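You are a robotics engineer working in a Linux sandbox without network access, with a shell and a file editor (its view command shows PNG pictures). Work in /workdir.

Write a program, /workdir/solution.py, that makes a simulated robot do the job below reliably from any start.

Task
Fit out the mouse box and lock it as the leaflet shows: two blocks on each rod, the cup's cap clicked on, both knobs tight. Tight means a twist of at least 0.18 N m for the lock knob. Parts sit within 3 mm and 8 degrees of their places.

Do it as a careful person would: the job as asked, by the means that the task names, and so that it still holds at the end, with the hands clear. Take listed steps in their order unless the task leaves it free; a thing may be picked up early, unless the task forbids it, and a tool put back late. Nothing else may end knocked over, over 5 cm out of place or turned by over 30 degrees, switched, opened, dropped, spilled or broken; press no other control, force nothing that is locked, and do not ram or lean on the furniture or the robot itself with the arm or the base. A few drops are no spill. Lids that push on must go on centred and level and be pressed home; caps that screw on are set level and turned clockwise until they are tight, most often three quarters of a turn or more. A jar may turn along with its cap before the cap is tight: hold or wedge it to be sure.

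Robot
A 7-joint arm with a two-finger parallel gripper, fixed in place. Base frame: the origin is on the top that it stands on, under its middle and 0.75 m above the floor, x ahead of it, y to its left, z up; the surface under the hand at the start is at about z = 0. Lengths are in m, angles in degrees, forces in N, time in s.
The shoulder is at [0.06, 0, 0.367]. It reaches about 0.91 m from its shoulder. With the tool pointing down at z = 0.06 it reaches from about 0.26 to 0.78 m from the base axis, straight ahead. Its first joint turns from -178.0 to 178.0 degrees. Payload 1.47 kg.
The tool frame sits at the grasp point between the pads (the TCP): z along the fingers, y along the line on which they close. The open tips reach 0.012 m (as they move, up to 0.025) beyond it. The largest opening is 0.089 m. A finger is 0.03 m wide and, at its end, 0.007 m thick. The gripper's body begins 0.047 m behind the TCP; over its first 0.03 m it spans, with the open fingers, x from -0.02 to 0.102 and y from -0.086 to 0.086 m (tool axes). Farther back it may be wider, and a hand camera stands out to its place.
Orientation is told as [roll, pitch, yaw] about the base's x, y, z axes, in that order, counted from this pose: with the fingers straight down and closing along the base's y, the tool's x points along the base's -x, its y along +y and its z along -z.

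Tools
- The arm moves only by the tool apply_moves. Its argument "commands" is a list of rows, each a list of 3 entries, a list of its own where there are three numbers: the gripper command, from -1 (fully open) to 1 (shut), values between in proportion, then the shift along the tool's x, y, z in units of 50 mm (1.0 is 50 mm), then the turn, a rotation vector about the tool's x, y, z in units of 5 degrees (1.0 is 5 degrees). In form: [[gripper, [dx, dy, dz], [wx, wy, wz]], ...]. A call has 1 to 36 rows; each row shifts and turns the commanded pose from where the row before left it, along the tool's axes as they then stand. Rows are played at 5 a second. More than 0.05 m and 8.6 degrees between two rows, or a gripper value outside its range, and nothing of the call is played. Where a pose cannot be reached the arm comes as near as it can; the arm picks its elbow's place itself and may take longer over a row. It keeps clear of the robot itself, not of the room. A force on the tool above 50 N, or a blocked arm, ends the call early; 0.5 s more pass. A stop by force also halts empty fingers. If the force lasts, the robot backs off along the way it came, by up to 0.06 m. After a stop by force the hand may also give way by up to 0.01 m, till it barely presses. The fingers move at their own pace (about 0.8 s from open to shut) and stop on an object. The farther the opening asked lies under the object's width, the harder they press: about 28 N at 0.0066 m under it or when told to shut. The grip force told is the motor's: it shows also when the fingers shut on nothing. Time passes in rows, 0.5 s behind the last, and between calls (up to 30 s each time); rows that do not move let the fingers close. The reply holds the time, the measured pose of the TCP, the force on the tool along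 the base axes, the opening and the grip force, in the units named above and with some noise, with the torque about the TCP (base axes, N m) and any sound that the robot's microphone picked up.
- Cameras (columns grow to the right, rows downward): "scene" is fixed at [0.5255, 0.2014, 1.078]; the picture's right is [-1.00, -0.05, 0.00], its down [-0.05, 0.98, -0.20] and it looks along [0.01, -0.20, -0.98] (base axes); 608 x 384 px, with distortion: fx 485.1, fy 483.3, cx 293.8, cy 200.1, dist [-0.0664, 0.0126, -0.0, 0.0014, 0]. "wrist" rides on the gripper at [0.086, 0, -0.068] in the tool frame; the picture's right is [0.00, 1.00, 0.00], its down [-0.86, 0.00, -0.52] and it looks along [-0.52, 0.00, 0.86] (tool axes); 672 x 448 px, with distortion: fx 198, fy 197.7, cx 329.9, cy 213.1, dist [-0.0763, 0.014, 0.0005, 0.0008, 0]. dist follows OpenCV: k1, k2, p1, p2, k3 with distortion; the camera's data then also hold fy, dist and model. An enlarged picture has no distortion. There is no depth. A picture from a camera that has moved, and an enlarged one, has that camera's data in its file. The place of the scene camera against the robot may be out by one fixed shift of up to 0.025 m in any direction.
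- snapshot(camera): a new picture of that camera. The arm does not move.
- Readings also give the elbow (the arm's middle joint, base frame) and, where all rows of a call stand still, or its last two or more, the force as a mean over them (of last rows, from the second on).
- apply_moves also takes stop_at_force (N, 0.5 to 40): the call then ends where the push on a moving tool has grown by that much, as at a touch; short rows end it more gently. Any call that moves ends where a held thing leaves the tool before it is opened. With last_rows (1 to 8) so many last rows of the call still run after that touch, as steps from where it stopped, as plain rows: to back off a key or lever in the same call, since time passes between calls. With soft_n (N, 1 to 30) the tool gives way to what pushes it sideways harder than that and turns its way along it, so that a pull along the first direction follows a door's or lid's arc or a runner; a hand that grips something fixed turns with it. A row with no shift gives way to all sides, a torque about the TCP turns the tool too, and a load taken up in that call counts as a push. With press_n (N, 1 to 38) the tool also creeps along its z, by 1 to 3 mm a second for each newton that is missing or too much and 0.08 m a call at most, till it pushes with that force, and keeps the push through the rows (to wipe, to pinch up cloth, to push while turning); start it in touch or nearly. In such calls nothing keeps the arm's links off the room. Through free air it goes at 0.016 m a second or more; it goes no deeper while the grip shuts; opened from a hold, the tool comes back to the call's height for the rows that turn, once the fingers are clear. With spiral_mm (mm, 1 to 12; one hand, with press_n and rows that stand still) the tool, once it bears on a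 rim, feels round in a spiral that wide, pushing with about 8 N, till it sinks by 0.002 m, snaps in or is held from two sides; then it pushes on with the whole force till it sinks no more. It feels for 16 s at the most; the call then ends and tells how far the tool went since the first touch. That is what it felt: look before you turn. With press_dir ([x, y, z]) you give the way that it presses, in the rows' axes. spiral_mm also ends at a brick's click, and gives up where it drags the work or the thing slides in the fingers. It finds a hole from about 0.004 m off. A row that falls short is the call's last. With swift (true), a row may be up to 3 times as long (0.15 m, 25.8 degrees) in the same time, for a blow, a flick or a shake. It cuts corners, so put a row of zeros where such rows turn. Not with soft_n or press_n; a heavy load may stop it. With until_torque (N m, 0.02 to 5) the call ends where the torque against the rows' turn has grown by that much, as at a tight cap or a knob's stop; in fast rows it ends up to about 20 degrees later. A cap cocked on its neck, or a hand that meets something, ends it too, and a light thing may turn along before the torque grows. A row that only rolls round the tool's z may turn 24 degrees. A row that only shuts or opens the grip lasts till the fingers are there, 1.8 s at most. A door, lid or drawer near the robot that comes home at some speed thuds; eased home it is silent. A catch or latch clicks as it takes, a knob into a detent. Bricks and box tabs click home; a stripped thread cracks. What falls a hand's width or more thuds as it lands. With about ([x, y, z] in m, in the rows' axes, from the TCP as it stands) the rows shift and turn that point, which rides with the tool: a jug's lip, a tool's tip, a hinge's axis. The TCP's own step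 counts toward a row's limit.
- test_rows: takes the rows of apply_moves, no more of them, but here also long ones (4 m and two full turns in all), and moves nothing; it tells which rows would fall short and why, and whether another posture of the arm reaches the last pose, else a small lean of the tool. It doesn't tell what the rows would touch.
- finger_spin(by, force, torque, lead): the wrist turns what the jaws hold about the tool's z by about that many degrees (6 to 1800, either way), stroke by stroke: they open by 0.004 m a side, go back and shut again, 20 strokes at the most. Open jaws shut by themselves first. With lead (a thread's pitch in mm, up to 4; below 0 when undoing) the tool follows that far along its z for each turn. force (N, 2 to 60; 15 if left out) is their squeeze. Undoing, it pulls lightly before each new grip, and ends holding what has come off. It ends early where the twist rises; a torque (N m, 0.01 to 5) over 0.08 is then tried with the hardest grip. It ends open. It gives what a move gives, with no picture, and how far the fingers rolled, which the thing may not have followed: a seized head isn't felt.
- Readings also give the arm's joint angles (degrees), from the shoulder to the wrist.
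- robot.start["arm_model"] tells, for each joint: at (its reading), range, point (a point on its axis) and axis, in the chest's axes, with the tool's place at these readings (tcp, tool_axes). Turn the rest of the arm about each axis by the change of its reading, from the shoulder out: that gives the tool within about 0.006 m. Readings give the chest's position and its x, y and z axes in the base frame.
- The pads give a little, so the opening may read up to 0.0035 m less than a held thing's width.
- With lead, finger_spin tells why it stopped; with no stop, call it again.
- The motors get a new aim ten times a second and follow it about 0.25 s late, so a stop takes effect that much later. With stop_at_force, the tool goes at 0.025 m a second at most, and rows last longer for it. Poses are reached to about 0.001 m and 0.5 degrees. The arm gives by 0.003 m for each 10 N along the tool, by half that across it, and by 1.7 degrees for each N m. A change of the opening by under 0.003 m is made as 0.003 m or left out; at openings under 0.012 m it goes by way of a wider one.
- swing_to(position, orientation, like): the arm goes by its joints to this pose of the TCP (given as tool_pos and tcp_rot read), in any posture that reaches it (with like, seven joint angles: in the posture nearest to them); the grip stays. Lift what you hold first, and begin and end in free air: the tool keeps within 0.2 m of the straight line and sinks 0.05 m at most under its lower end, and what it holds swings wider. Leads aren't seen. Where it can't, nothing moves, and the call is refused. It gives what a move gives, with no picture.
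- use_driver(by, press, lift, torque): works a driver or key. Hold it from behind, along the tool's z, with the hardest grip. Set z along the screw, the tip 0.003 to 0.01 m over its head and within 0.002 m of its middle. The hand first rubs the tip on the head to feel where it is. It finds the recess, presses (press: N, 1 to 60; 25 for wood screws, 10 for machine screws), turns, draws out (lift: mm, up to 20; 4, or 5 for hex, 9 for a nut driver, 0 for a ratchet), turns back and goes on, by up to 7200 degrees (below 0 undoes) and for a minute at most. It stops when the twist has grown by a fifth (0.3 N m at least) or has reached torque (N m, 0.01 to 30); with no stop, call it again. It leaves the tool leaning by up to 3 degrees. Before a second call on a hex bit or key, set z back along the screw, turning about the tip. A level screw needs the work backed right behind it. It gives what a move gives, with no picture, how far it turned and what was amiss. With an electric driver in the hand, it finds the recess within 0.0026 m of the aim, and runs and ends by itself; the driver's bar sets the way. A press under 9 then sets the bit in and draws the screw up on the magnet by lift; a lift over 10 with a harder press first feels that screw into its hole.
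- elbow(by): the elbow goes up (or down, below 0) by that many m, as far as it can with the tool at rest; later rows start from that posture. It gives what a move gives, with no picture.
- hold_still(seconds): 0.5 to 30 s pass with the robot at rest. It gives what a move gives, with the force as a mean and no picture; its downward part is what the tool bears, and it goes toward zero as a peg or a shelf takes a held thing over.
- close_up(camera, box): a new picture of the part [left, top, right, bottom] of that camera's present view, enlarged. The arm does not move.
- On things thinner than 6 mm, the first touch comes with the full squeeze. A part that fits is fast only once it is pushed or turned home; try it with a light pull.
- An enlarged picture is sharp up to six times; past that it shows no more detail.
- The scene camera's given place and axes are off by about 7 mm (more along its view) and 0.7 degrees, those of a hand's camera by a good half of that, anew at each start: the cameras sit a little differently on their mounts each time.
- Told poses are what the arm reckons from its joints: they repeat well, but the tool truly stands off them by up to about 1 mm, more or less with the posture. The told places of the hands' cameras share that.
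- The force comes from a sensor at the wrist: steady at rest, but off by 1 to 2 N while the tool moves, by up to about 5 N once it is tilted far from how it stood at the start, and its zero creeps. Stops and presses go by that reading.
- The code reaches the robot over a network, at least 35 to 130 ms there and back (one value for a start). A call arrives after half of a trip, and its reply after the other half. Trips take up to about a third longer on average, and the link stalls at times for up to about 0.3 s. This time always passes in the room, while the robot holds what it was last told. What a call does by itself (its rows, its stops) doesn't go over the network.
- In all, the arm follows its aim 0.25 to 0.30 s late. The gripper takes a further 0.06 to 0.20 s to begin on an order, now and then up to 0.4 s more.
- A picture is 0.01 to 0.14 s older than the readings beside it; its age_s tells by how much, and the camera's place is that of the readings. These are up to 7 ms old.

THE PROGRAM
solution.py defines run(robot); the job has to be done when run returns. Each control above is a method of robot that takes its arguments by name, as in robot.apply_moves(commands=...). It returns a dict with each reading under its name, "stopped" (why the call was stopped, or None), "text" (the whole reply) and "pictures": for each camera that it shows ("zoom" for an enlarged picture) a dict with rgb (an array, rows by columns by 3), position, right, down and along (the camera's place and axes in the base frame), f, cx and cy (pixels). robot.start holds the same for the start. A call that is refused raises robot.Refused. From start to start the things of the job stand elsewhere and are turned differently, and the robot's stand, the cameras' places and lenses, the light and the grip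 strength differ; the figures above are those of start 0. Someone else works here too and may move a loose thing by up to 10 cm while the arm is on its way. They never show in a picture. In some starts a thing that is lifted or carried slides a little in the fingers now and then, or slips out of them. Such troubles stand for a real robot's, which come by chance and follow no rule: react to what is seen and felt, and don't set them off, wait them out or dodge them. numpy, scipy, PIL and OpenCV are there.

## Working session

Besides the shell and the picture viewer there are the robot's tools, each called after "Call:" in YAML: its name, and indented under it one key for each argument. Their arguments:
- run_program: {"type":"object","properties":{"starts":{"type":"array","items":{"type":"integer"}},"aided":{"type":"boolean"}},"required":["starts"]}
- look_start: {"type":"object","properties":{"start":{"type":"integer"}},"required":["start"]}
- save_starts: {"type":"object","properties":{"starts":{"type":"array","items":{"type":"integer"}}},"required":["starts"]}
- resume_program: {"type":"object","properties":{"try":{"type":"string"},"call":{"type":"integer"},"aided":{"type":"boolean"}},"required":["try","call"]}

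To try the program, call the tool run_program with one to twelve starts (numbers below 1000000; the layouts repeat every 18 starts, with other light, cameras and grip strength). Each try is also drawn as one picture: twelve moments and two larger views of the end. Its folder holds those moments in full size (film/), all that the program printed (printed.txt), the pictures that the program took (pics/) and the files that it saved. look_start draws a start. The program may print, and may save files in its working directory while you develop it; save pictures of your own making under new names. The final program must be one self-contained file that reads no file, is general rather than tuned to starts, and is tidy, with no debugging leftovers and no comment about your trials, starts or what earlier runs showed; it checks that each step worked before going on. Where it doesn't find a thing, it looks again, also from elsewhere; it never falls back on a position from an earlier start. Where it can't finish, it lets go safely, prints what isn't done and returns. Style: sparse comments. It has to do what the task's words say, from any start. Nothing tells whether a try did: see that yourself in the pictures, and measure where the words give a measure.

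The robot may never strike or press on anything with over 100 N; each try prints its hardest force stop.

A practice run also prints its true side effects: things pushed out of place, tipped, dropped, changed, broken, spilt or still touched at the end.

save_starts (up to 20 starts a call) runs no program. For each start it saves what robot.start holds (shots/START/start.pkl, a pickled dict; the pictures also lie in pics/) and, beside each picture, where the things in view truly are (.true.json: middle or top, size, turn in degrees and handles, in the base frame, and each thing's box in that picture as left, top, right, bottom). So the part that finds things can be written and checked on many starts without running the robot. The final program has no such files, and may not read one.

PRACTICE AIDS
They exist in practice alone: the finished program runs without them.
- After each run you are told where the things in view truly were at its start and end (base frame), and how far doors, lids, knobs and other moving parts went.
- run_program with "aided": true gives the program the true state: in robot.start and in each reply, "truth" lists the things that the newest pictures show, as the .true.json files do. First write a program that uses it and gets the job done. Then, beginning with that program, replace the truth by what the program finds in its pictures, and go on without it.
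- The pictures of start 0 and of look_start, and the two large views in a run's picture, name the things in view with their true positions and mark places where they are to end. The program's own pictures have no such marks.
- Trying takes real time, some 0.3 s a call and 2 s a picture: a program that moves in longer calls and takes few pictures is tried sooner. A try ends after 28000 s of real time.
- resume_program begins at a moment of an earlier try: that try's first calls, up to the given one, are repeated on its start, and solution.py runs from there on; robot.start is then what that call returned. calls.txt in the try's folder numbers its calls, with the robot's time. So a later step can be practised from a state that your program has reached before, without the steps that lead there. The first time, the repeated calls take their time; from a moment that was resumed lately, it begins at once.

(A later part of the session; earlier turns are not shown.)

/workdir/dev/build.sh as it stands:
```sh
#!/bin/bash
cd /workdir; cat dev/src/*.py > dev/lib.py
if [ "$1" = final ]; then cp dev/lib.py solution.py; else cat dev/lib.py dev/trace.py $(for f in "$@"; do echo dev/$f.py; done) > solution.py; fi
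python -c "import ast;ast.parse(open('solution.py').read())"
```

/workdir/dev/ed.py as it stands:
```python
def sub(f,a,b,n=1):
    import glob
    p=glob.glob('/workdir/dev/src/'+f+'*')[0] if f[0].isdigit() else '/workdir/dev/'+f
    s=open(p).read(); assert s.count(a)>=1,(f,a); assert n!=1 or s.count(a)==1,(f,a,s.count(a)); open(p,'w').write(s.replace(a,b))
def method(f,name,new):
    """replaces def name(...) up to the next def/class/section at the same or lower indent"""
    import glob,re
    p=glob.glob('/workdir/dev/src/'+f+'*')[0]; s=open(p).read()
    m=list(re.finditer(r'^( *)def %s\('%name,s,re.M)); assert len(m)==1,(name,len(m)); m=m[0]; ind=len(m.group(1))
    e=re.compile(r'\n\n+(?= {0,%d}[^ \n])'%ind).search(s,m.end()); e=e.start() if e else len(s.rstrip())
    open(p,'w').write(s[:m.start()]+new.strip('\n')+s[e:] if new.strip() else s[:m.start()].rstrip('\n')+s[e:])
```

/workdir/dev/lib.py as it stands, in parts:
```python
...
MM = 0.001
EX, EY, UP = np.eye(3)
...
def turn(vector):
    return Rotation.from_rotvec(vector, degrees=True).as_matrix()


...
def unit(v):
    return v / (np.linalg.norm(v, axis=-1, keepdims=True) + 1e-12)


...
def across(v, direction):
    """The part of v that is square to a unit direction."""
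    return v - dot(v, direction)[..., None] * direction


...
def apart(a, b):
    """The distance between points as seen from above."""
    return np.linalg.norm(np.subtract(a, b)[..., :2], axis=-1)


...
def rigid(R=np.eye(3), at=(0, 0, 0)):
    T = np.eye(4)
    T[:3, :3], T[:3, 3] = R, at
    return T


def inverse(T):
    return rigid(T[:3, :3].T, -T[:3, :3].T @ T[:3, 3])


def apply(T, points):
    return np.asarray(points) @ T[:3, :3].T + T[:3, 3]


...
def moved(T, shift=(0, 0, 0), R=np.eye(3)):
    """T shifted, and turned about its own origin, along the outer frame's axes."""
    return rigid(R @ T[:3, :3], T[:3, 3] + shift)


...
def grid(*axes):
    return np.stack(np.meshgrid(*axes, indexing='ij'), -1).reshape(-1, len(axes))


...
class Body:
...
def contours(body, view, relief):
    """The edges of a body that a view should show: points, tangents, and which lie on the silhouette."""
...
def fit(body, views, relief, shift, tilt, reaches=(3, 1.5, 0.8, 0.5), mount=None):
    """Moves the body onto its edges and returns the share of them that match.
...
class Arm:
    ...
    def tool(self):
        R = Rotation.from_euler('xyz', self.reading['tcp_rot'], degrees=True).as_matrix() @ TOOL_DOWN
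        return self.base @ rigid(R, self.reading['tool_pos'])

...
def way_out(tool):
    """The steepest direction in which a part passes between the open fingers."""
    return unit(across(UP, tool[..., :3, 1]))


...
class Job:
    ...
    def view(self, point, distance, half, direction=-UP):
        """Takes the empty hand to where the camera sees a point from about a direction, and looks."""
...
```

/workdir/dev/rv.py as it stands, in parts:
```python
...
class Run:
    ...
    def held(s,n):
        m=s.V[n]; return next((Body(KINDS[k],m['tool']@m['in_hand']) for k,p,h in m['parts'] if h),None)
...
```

```bash
cd /workdir && export OMP_NUM_THREADS=1 OPENBLAS_NUM_THREADS=1 && cat > /tmp/e.py <<'EOF'
import sys; sys.path.insert(0,'/workdir/dev')
from ed import *
method('60','look_in_hand','''
    def look_in_hand(self, view, may_have_slid):
        """Measures the held part, which shifts as the fingers close and may slide later; tells whether it was made out."""
        part, relief, side = self.held, self.relief(), view.tool[:3, 1]
        part.pose = view.tool @ self.in_hand.pose
        if len(contours(part, view, relief)[0]) < 20:
            return True
        thin = self.width < 0.01  # then its size does not tell its distance
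        sight, pads = unit(across(part.at - view.eye, side)), apply(view.tool, 0.015 * UP)
        axes, trials = np.c_[sight, side, np.cross(sight, side)], [(0, part.pose)]
        if may_have_slid:
            slides = np.outer(range(-18, 12, 2), way_out(view.tool)) if thin else grid(range(-12, 13, 4), [0], range(-12, 13, 3)) @ axes.T
            trials += [(0.06 + 0.002 * abs(slide[2]) + 0.012 * apart(slide, 0), moved(part.pose, slide * MM))
                       for slide in slides if thin or np.linalg.norm(slide) < 14.5]
            trials += [(0.28, rigid(turn(by * side), pads) @ moved(part.pose, -pads)) for by in (-14, -7, 7, 14)]
        best = -1, part.pose
        for doubt, pose in sorted(trials, key=lambda trial: trial[0]):
            if best[0] < 0.95 - doubt:
                view.held = Body(part.kind, pose)
                shift = (0.3 if thin else 1.5 if doubt else 0.7, 1, 1)
                tilt = (3, 0.5, 3) if thin and doubt else (0.5, 1, 1.5) if doubt or not may_have_slid else 0.3
                quality = fit(view.held, [view], relief, axes * shift, view.tool[:3, :3] * tilt, (3, 2, 1.5, 1, 0.5)[not (thin and doubt):]) - doubt
                best = max(best, (quality, view.held.pose), key=lambda result: result[0])
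        view.held = part
        if best[0] < 0.65 * part.kind.sure:
            return False
        part.pose, self.in_hand.pose = best[1], inverse(view.tool) @ best[1]
        return True
''')
EOF
python /tmp/e.py && dev/build.sh && python dev/t_inhand.py | cut -c1-130
```

```text
SLID /013_start6 55 baffle True slide [-1.  0. 13.] err [ 0.  -1.  -2.6] tilt 3.5/3 q 0.91 0.2s
     /013_start6 192 baffle True slide [ 0. -0.  2.] err [ 3.2  0.2 -2.6] tilt 6.9/6 q 0.80 0.2s
     /013_start6 229 baffle True slide [-1. -0.  1.] err [ 2.5 -0.3 -2.3] tilt 1.0/5 q 0.00 0.0s
     /014_start1 68 baffle True slide [-1. -1.  1.] err [-0.2 -0.8  4.1] tilt 0.4/1 q 0.78 0.2s
SLID 015_start18 315 knob True slide [ 1. -1. -7.] err [-3.2  0.3  0.2] tilt 1.0/1 q 0.84 0.3s
SLID 015_start19 369 knob True slide [ 1.  1. -2.] err [-5.8 -0.7  5.7] tilt 0.2/1 q 0.56 0.3s
     015_start23 87 baffle True slide [ 0. -0. -0.] err [-2.4 -1.   1. ] tilt 0.4/1 q 0.88 0.1s
SLID 015_start26 109 rod True slide [-0. -0.  5.] err [ 0.9 -0.6 -2.2] tilt 0.0/0 q 0.76 0.2s
SLID 016_start24 262 cap True slide [-1.  0. -9.] err [-0.7 -0.5 -0.1] tilt 0.6/0 q 0.86 0.2s
SLID 016_start24 297 lid True slide [-1.  0.  3.] err [1.2 0.4 0.5] tilt 0.5/1 q 0.87 0.2s
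SLID 016_start26 63 baffle True slide [ 0. -1. 16.] err [-1.  -0.3  2.4] tilt 3.0/2 q 0.85 0.2s
     016_start27 153 baffle True slide [0. 0. 1.] err [-0.9  0.4  5.2] tilt 1.5/1 q 0.96 0.1s
SLID 017_start18 399 block True slide [-0. -1. -3.] err [ 0.8  0.9 -1. ] tilt 0.2/0 q 0.95 0.1s
     017_start21 66 baffle True slide [ 0. -1.  0.] err [-0.2 -0.9 -2.5] tilt 0.7/0 q 0.87 0.2s
SLID 017_start24 631 lid True slide [-2.  1.  3.] err [ 0.9 -0.3  1.2] tilt 0.4/1 q 0.89 0.2s
     018_start19 160 baffle True slide [ 0. -0.  0.] err [-2.1  0.6  3. ] tilt 88.3/86 q 0.71 0.2s
SLID 018_start19 780 lid True slide [-5.  0. -0.] err [ 0.9 -0.2  0.8] tilt 0.3/0 q 0.98 0.1s
     018_start21 69 baffle True slide [-0.  1.  0.] err [-0.9 -2.2 -1.8] tilt 0.8/0 q 0.91 0.2s
     018_start21 90 baffle True slide [-0.  1.  1.] err [-1.  -2.2 -1.7] tilt 1.3/1 q 0.93 0.1s
     019_start32 441 knob True slide [1. 1. 0.] err [-0.4 -0.8  0.4] tilt 0.1/5 q 0.53 0.3s
     019_start34 183 block True slide [-0.  1.  0.] err [ 2.3 -0.4 -1.8] tilt 0.6/1 q 0.92 0.3s
SLID 019_start35 99 baffle True slide [ 0. -1.  5.] err [-0.6  0.9 -0.2] tilt 0.5/1 q 0.87 0.2s
SLID 019_start39 69 baffle True slide [-1. -1. 12.] err [-0.6 -0.3 -2.1] tilt 4.7/4 q 0.95 0.2s
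SLID 019_start39 296 baffle True slide [ 1. -1.  8.] err [-0.7  2.1 -1.5] tilt 0.5/2 q 0.74 0.2s
     019_start41 264 cap True slide [0. 0. 1.] err [-0.1  0.3 -2.8] tilt 0.5/0 q 0.96 0.1s
229 rms [1.   0.76 1.13]
```

```bash
cd /workdir; wc -l dev/src/*; cat dev/build.sh; cat dev/src/10_geometry.py dev/src/20_models.py
```

```text
   142 dev/src/10_geometry.py
   307 dev/src/20_models.py
   351 dev/src/30_vision.py
   192 dev/src/35_search.py
   168 dev/src/40_arm.py
   181 dev/src/50_plan.py
   664 dev/src/60_job.py
  2005 total
#!/bin/bash
cd /workdir; cat dev/src/*.py > dev/lib.py
if [ "$1" = final ]; then cp dev/lib.py solution.py; else cat dev/lib.py dev/trace.py $(for f in "$@"; do echo dev/$f.py; done) > solution.py; fi
python -c "import ast;ast.parse(open('solution.py').read())"
"""Fits out the mouse box and locks it.

Poses are 4x4 matrices in the bench frame: its origin lies on the table under the box, x runs along
the box toward the lid, y toward the baffles' holders. Lengths are in m, angles in degrees.
"""
import contextlib
import functools
import itertools
from dataclasses import dataclass, replace

import cv2
import numpy as np
from scipy.optimize import least_squares
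from scipy.spatial.transform import Rotation

MM = 0.001
EX, EY, UP = np.eye(3)
TOOL_DOWN = np.diag([-1.0, 1.0, -1.0])


class Trouble(Exception):
    """A step did not work; another look and another try may mend it."""


class Lost(Trouble):
    """A part has to be looked for. axis is the way that its top last pointed, if that counts."""

    def __init__(self, message, kind, near, axis=(0, 0, 0)):
        super().__init__(message)
        self.kind, self.near, self.axis = kind, near, axis


class Missing(Trouble):
    """A part was looked for everywhere in vain."""


# ---------------------------------------------------------------- geometry

def turn(vector):
    return Rotation.from_rotvec(vector, degrees=True).as_matrix()


def turn_vector(R):
    return Rotation.from_matrix(R).as_rotvec(degrees=True)


def unit(v):
    return v / (np.linalg.norm(v, axis=-1, keepdims=True) + 1e-12)


def dot(a, b):
    return (a * b).sum(-1)


def across(v, direction):
    """The part of v that is square to a unit direction."""
    return v - dot(v, direction)[..., None] * direction


def angle(a, b):
    return np.degrees(np.arccos(np.clip(dot(unit(a), unit(b)), -1, 1)))


def apart(a, b):
    """The distance between points as seen from above."""
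    return np.linalg.norm(np.subtract(a, b)[..., :2], axis=-1)


def swing(a, b):
    """The least rotation that takes direction a to direction b."""
    return turn(unit(np.cross(a, b)) * angle(a, b))


def rigid(R=np.eye(3), at=(0, 0, 0)):
    T = np.eye(4)
    T[:3, :3], T[:3, 3] = R, at
    return T


def inverse(T):
    return rigid(T[:3, :3].T, -T[:3, :3].T @ T[:3, 3])


def apply(T, points):
    return np.asarray(points) @ T[:3, :3].T + T[:3, 3]


def carried(points, poses):
    """Some points at each of many poses."""
    return points @ poses[:, :3, :3].transpose(0, 2, 1) + poses[:, None, :3, 3]


def moved(T, shift=(0, 0, 0), R=np.eye(3)):
    """T shifted, and turned about its own origin, along the outer frame's axes."""
    return rigid(R @ T[:3, :3], T[:3, 3] + shift)


def line(start, goal, step, degrees=7):
    """Poses from start (left out) to goal in even steps."""
    shift, by = goal[:3, 3] - start[:3, 3], turn_vector(goal[:3, :3] @ start[:3, :3].T)
    count = max(1, int(np.ceil(max(np.linalg.norm(shift) / step, np.linalg.norm(by) / degrees))))
    return [moved(start, shift * t, turn(by * t)) for t in np.arange(1, count + 1) / count]


def grid(*axes):
    return np.stack(np.meshgrid(*axes, indexing='ij'), -1).reshape(-1, len(axes))


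def span(low, high, step):
    return np.linspace(low, high, int(np.ceil((high - low) / step - 1e-6)) + 1)


def slab(x0, x1, y0, y1, z, step=0.7 * MM):
    return grid(span(x0, x1, step), span(y0, y1, step), [z])


def disc(x, y, z, radius, step=0.7 * MM):
    points = slab(-radius, radius, -radius, radius, z, step)
    return points[np.hypot(points[:, 0], points[:, 1]) <= radius] + [x, y, 0]


def skin(low, high, step):
    """Points on the six faces of a cuboid."""
    axes = [span(a, b, step) for a, b in zip(low, high)]
    return np.vstack([grid(*[a[[0, -1]] if j == i else a for j, a in enumerate(axes)]) for i in range(3)])


def circle(x, y, z, radius, count=48):
    """An edge: rows of point, tangent and the direction from which it can be seen."""
    a = np.arange(count) * 2 * np.pi / count
    c, s, zero = np.cos(a), np.sin(a), np.zeros(count)
    return np.c_[x + radius * c, y + radius * s, z + zero, -s, c, zero, zero, zero, zero + np.sign(z)]


def rectangle(x0, x1, y0, y1, z, step):
    corners = np.array([[x0, y0, z], [x1, y0, z], [x1, y1, z], [x0, y1, z]])
    rows = []
    for a, b in zip(corners, np.roll(corners, -1, 0)):
        count = max(2, round(np.linalg.norm(b - a) / step))
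        rows += [[*(a + (b - a) * (i + 0.5) / count), *unit(b - a), 0, 0, np.sign(z)] for i in range(count)]
    return np.array(rows)


# ---------------------------------------------------------------- the kit

BOARD, BOARD_TOP = (-0.35, 0.35, -0.125, 0.215), 0.005
FLOOR, RIM = 0.031, 0.081
SLOT_X, SLOT_Y = 0.0648, 0.012
SOCKET_X, SOCKET_Y, SOCKET_TOP = 0.065, -0.030, 0.043
RING_Y, RING_TOP = -0.035, 0.039
STUD_X, STUD_TOP = 0.120, 0.097
LABEL = (-0.075, 0.075, 0.021, 0.0635)
HANDLE = (-0.035, -0.0065, 0.002), (0.035, 0.0065, 0.022)


@dataclass
class Pinch:
    """Two opposite faces to grip. In its frame the fingers close along y, on a patch of x and z."""
    frame: np.ndarray
    width: float
    patch: tuple
    bite: float
    pitches: range
    lowest: float = -1.0


@dataclass(eq=False)
class Kind:
    """The convex pieces give the silhouette, marks the other edges, sketch a few edges for searching, core the coloured points."""
    name: str
    size: np.ndarray
    cloud: np.ndarray
    pieces: tuple = ()
    marks: np.ndarray = None
    sketch: np.ndarray = None
    core: np.ndarray = None
    colour: str = None
    pinches: tuple = ()
    round: bool = False
    either_way_up: bool = False
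    sure: float = 0.5  # the share of its edges that must match
    rests: tuple = (0, 90)  # the tilts at which it rests on level ground

    def hull(self):
        return np.vstack(self.pieces)

    def symmetries(self):
        spins = range(0, 360, 10 if self.round else 180 if self.either_way_up else 360)
        flips = (0, 180) if self.either_way_up else (0,)
        return np.array([turn(spin * UP) @ turn(flip * EY) for flip in flips for spin in spins])


@dataclass(eq=False)
class Body:
    kind: Kind
    pose: np.ndarray

    @property
    def at(self):
        return self.pose[:3, 3]

    @property
    def axis(self):
        flipped = self.kind.either_way_up and self.pose[2, 2] < 0
        return self.pose[:3, 2] * (-1 if flipped else 1)

    @property
    def top(self):
        return self.at + self.axis * self.kind.size[2] / 2

    @property
    def tilt(self):
        return angle(self.axis, UP)

    @property
    def cloud(self):
        return apply(self.pose, self.kind.cloud)

    @property
    def hull(self):
        return apply(self.pose, self.kind.hull)


def alike(a, b, distance, degrees):
    """Whether two bodies of one kind lie the same way."""
    turns = a.pose[:3, :3].T @ b.pose[:3, :3] @ a.kind.symmetries
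    misses = angle(turns[..., 2], UP) if a.kind.round else np.linalg.norm(turn_vector(turns), axis=1)
    return np.linalg.norm(a.at - b.at) < distance and misses.min() < degrees


def round_kind(name, profiles, rings, bite=0, either_way_up=False, **more):
    """profiles: radius and height (mm) of the corners of each convex piece; rings: those of the circles on its faces."""
    profiles, rings = [np.array(profile) * MM for profile in profiles], np.array(rings) * MM
    if either_way_up:
        profiles, rings = [np.vstack([profile, profile * [1, -1]]) for profile in profiles], np.vstack([rings, rings * [1, -1]])
    (r, h), cloud = abs(np.vstack(profiles)).max(0), []
    for radius, heights in ((profile[:, 0].max(), profile[:, 1]) for profile in profiles):
        cloud += [circle(0, 0, z, radius, int(radius * 9000))[:, :3] for z in span(heights.min(), heights.max(), 0.7 * MM)]
        cloud += [disc(0, 0, z, radius) for z in (heights.min(), heights.max())]
    pieces = tuple(np.vstack([circle(0, 0, z, radius)[:, :3] for radius, z in profile]) for profile in profiles)
    marks = np.vstack([circle(0, 0, z, radius, max(28, 12 + int(2 * radius / MM))) for radius, z in rings])
    wall = profiles[0][profiles[0][:, 0] == r, 1]
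    step = (3 * np.pi * r + 2 * np.ptp(wall)) / 36
    near, far = (circle(0, 0, z, r, int(2 * np.pi * r / step))[:, :6] for z in (wall.max(), wall.min()))
    sides = grid([-r, r], [0], span(wall.min(), wall.max(), step), [0], [0], [1])
    sketch = np.pad(np.vstack([near, far[far[:, 1] > 0], sides]), ((0, 0), (0, 1)), constant_values=1)
    core = np.vstack([np.eye(3), -np.eye(3)]) * [r, r, h] * 0.7
    if h > 3 * r:  # a slender thing's sides must not run on past its ends
        beyond = h + np.array([4, 8, 12]) * MM
        sketch = np.vstack([sketch, grid([-r, r], [0], np.r_[beyond, -beyond], [0], [0], [1], [-1.5])])
        core = np.outer(np.linspace(-0.85, 0.85, 7), h * UP)
    face = 0.7 * profiles[-1][:, 0].max()
    pitches = range(-90, 91, 10) if either_way_up else range(-180, 180, 10)
    pinches = (Pinch(np.eye(3), 2 * r, (0, wall.min(), wall.max()), bite * MM, pitches),
               *(Pinch(turn(s * EX), 2 * h, (face, -face, face), r, range(1)) for s in (90, -90)))
    return Kind(name, 2 * np.array([r, r, h]), np.vstack(cloud), pieces, marks, sketch, core, pinches=pinches,
                round=True, either_way_up=either_way_up, **more)


def baffle_kind():
    half = np.array([42, 2, 24.5]) * MM
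    x, y, z = half
    hull = np.vstack([grid(*zip(-h, h)) for h in half - np.array([(0, 0, 2.5), (2.5, 1.3, 0)]) * MM])
    sketch = rectangle(-x, x, -z, z, 1, 7 * MM)[:, [0, 6, 1, 3, 5, 4, 8]]
    core = grid(np.linspace(-0.9 * x, 0.9 * x, 5), [0], [-0.85 * z, 0, 0.85 * z])
    pitches = range(-90, 91, 10)
    pinches = (Pinch(np.eye(3), 2 * y, (x, -z, z), 0.018, pitches), Pinch(turn(90 * UP), 2 * x, (y, -z, z), 0.018, pitches),
               Pinch(turn(90 * EX), 2 * z, (x, -y, y), 0.004, range(-30, 31, 10)))
    return Kind('baffle', 2 * half, skin(-half, half, 0.7 * MM), (hull,), np.zeros((0, 9)), sketch, core, 'orange', pinches, False, True)


def lid_kind():
    half = np.array([132, 72, 2]) * MM
    (x, y, z), (hx, hy, top) = half, HANDLE[1]
    cloud = np.vstack([skin(-half, half, 0.7 * MM), skin(*HANDLE, 0.7 * MM)])
    marks = np.vstack([rectangle(*LABEL, z + 0.6 * MM, 5 * MM)] + [circle(s * STUD_X, 0, z, 3.8 * MM, 16) for s in (1, -1)])
    sketch = np.vstack([rectangle(-x, x, -y, y, z, 0.025), rectangle(*LABEL, z, 0.02)])[:, [0, 1, 2, 3, 4, 5, 8]]
    core = grid(np.linspace(-0.07, 0.07, 8), [0.025, 0.061], [z])
    pinches = tuple(Pinch(turn(heading * UP), 2 * long, (short, z, top), 0.012, range(-50, 51, 5), z + 3 * MM)
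                    for heading, long, short in ((90, hx, hy), (270, hx, hy), (0, hy, hx), (180, hy, hx)))
    return Kind('lid', 2 * half, cloud, (grid(*zip(-half, half)),), marks, sketch, core, 'yellow', pinches, sure=0.72, rests=(0,))


def box_kind():
    clouds = [slab(-0.135, 0.135, -0.075, 0.075, 0.028), slab(-0.11, 0.11, -0.07, 0.07, FLOOR)]
    marks = [rectangle(-0.1097, 0.1097, -0.0698, 0.0698, RIM, 4 * MM), rectangle(-0.1072, 0.1072, -0.0673, 0.0673, RIM, 6 * MM),
             circle(0, RING_Y, RING_TOP, 0.0201, 40)]
    clouds += [circle(0, RING_Y, RING_TOP, r * MM, 200)[:, :3] for r in (18.3, 19, 19.8)]
    for s in (1, -1):
        blocks = [(0.1075, 0.11, -0.07, 0.07), (0, 0.11, 0.0675, 0.07), (0, 0.11, -0.07, -0.0675), (0.11, 0.13, -0.01, 0.01),
                  (0.019, 0.0285, 0.007, 0.0176), (0.101, 0.108, 0.007, 0.0176)]
        clouds += [slab(*block, RIM) * [s, 1, 1] for block in blocks]
        clouds += [disc(s * SOCKET_X, SOCKET_Y, SOCKET_TOP, 0.008)]
        marks += [circle(s * SOCKET_X, SOCKET_Y, SOCKET_TOP, r, 24) for r in (0.008, 0.0049)]
        marks += [circle(s * STUD_X, 0, STUD_TOP, 0.002, 12), rectangle(s * 0.019, s * 0.022, 0.007, 0.0176, 0.0805, 2 * MM)]
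    return Kind('box', np.array([0.27, 0.15, STUD_TOP]), np.vstack(clouds), marks=np.vstack(marks))


BOX, BAFFLE, LID = box_kind(), baffle_kind(), lid_kind()
ROD = round_kind('rod', [[(2, 24), (3, 23)]], [(2, 24)], 17, True, sure=0.42)
BLOCK = round_kind('block', [[(13.5, 8), (14.07, 7.5)]], [(14.05, 7.8), (3.75, 6.7)], 12, True, colour='teal')
CUP = round_kind('cup', [[(16.8, 13), (17.1, 12.4), (17.1, -12.2), (16.6, -13)]], [(17.05, 12.9), (14.4, 12.7), (16.4, -13)], 14,
                 rests=(0, 90, 180))
CAP = round_kind('cap', [[(19.2, 5), (19.95, 4.2), (19.95, -4.6), (19.5, -5)]], [(18.9, 5), (17.4, -4.6)], 7,
                 colour='red', rests=(0, 90, 180))
KNOB = round_kind('knob', [[(13.55, 8.5), (14, 8), (14, -3), (13.55, -3.5)], [(8, -3.5), (8, -8.5)]],
                  [(14, 8.5), (3.25, 8.5), (7.8, -8.5), (3.25, -7.5)], 10, colour='yellow', rests=(0, 90, 180))
STUD = round_kind('stud', [[(2, 8), (3, 7), (3, -8)]], [(2, 8)])
ROD_HOLDER = round_kind('rod holder', [[(8, 7.5), (8.5, 7), (8.5, -7.5)]], [(8.3, 7.3), (4.6, 7.5)])
ROD_HOLDER.sketch = np.vstack([ROD_HOLDER.sketch, ROD.sketch[ROD.sketch[:, 2] > -8 * MM] + np.eye(7)[2] * 16.5 * MM])
BAFFLE_HOLDER = Kind('baffle holder', np.array([0.06, 0.017, 0.014]), slab(-0.03, 0.03, -0.0085, 0.0085, 0.007),
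                     (grid([-0.03, 0.03], [-0.0085, 0.0085], [-0.007, 0.007]),))
LOOKALIKES = {CUP: rigid(turn(180 * EX)), CAP: rigid(turn(180 * EX)), KNOB: rigid(turn(180 * EX), 0.005 * UP),
              LID: rigid(turn(180 * UP), sum(LABEL[2:]) * EY)}
HOLDERS = {ROD: ROD_HOLDER, BAFFLE: BAFFLE_HOLDER}


@dataclass(eq=False)
class Seat:
    """A place for a part. It goes in over the last `entry` m, onto `guide`, and may stand `proud` till it is driven home."""
    kind: Kind
    pose: np.ndarray
    entry: float = 0.0
    guide: Kind = None
    proud: float = 0.0
    headings: tuple = (0,)  # the turns about the vertical that will do as well

    @property
    def at(self):
        return self.pose[:3, 3]

    def holds(self, body):
        if body.kind is not self.kind or apart(body.at, self.at) > 3 * MM or not -3 * MM < body.at[2] - self.at[2] < self.proud + 3 * MM:
            return False
        return alike(self, body, np.inf, 7)


def leaflet():
    """The seats in the box's frame, in the order of the leaflet's steps."""
    def seat(kind, x, y, foot, *more):
        return Seat(kind, rigid(at=(x, y, foot + kind.size[2] / 2)), *more)

    sides = (1, -1)
    return [*(seat(BAFFLE, s * SLOT_X, SLOT_Y, FLOOR, RIM - FLOOR) for s in sides),
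            *(seat(ROD, s * SOCKET_X, SOCKET_Y, FLOOR, SOCKET_TOP - FLOOR) for s in sides),
            *(seat(BLOCK, s * SOCKET_X, SOCKET_Y, foot, FLOOR + ROD.size[2] - foot, ROD)
              for foot in (SOCKET_TOP, SOCKET_TOP + BLOCK.size[2]) for s in sides),
            seat(CUP, 0, RING_Y, FLOOR, RING_TOP - FLOOR), seat(CAP, 0, RING_Y, 0.0505, 0.007, CUP, 0.003),
            seat(LID, 0, 0, RIM, STUD_TOP - RIM),
            *(seat(KNOB, s * STUD_X, 0, RIM + LID.size[2], 0.012, STUD, 0.006) for s in sides)]


class Relief:
    """A height map of the bench and what stands on it."""
    LOW, SHAPE = np.array([-0.7, -0.45]), (1250, 900)

    def __init__(self, heights):
        self.heights = heights
        self.widened = {0: heights}

    @classmethod
    def level(cls, height):
        return cls(np.full(cls.SHAPE, height, np.float32))

    @classmethod
    def bare(cls, base):
        """Table and board, the robot's stand, and a bank for all that stands behind the board."""
        x, y = (np.float32(cells * MM + low) for cells, low in zip(np.ogrid[:cls.SHAPE[0], :cls.SHAPE[1]], cls.LOW))
        sx, sy = (a * x + b * y + c for a, b, _, c in inverse(base)[:2])
        heights = BOARD_TOP * ((x > BOARD[0]) & (x < BOARD[1]) & (y > BOARD[2]) & (y < BOARD[3]))
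        heights = np.maximum(heights, np.clip((BOARD[2] - 0.01 - y) * 2.4, 0, 0.28))
        heights = np.maximum(heights, 0.1 * ((abs(sx) < 0.14) & (sy > -0.13) & (sy < 0.215)))
        return cls(heights.astype(np.float32))

    def cells(self, points):
        i = ((points[..., 0] - self.LOW[0]) / MM + 0.5).astype(int).clip(0, self.SHAPE[0] - 1)
        j = ((points[..., 1] - self.LOW[1]) / MM + 0.5).astype(int).clip(0, self.SHAPE[1] - 1)
        return i * self.SHAPE[1] + j

    def plus(self, clouds):
        heights = self.heights.copy()
        for points in clouds:
            np.maximum.at(heights.ravel(), self.cells(points), points[:, 2].astype(np.float32))
        return Relief(heights)

    def under(self, points, margin=0):
        """The greatest height within so many mm of each point."""
        if margin not in self.widened:
            self.widened[margin] = cv2.dilate(self.heights, np.ones((2 * margin + 1,) * 2, np.uint8))
        return self.widened[margin].ravel()[self.cells(points)]

    def shortfall(self, points, margin=0):
        """How far a set of points has to rise to be clear."""
        return (self.under(points, margin) - points[..., 2]).max(-1)

    def hides(self, points, eye):
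        rays = points[:, None] + unit(eye - points)[:, None] * np.arange(0.004, 0.12, 0.0015)[:, None]
        return self.shortfall(rays) > 1.2 * MM


# ---------------------------------------------------------------- the hand

FULL_GAP = 0.0889
FINGER = np.array([  # half width, inner and outer face from the pad, start and end behind the tip
    [16, 0, 7, 0, 38], [9, 0, 12.5, 8, 40], [15, 3, 17, 38, 65], [12, 17, 24, 44, 65], [12, 24, 31, 51, 70],
    [7, 31, 51, 56, 85]]) * MM
PALM = np.array([[(-28, -51, -90), (28, 51, -47)], [(-54, -48, -135), (38, 48, -78)], [(-48, -48, -300), (48, 48, -135)]]) * MM
CAMERA_HOUSING = np.array([(61, -18, -108), (112, 18, -58)]) * MM


def tip_reach(gap):
    """How far the fingertips stand beyond the tool frame; they swing on 55 mm links."""
    return np.sqrt(0.055 ** 2 - (gap / 2 - 0.009) ** 2) - 0.030


def hand_cuboids(gap):
    tip, cuboids = tip_reach(gap), []
    for (x, y0, y1, h0, h1), side in itertools.product(FINGER, (1, -1)):
        y0, y1 = sorted([side * (gap / 2 + y0), side * (gap / 2 + y1)])
        cuboids.append([(-x, y0, tip - h1), (x, y1, tip - h0)])
    return np.concatenate([cuboids, PALM])


@functools.cache
def hand_points(gap):
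    """Points on the hand's surface in the tool frame, from the fingertips back."""
    cuboids = [*hand_cuboids(gap), CAMERA_HOUSING]
    steps = [3.6] * 2 + [5] * (2 * len(FINGER) - 2) + [9, 25, 35, 9]
    points = np.vstack([skin(low, high, step * MM) for (low, high), step in zip(cuboids, steps)])
    points = points[np.argsort(-points[:, 2], kind='stable')]
    # the corners of the fingertips are rounded
    centre = np.array([0.012, 0, tip_reach(gap) - 0.004])
    beyond = (abs(points) * [1, 0, 0] + points * [0, 0, 1] - centre)
    corner = (beyond[:, 0] > 0) & (beyond[:, 2] > 0)
    excess = beyond[corner] - unit(beyond[corner]) * np.minimum(np.linalg.norm(beyond[corner], axis=1), 0.004)[:, None]
    points[corner] -= excess * np.c_[np.sign(points[corner, 0]), np.ones((corner.sum(), 2))]
    return points


def hand_hides(points, eye, gap):
    """Which points the hand hides from the eye; all in the tool frame."""
    cuboids = hand_cuboids(gap)[:-1]
    ray = points - eye + 1e-9
    t = (cuboids[:, :, None] - eye) / ray
    enter, leave = t.min(1).max(-1), t.max(1).min(-1)
    return ((enter < leave) & (enter < 0.98) & (leave > 0)).any(0)
```

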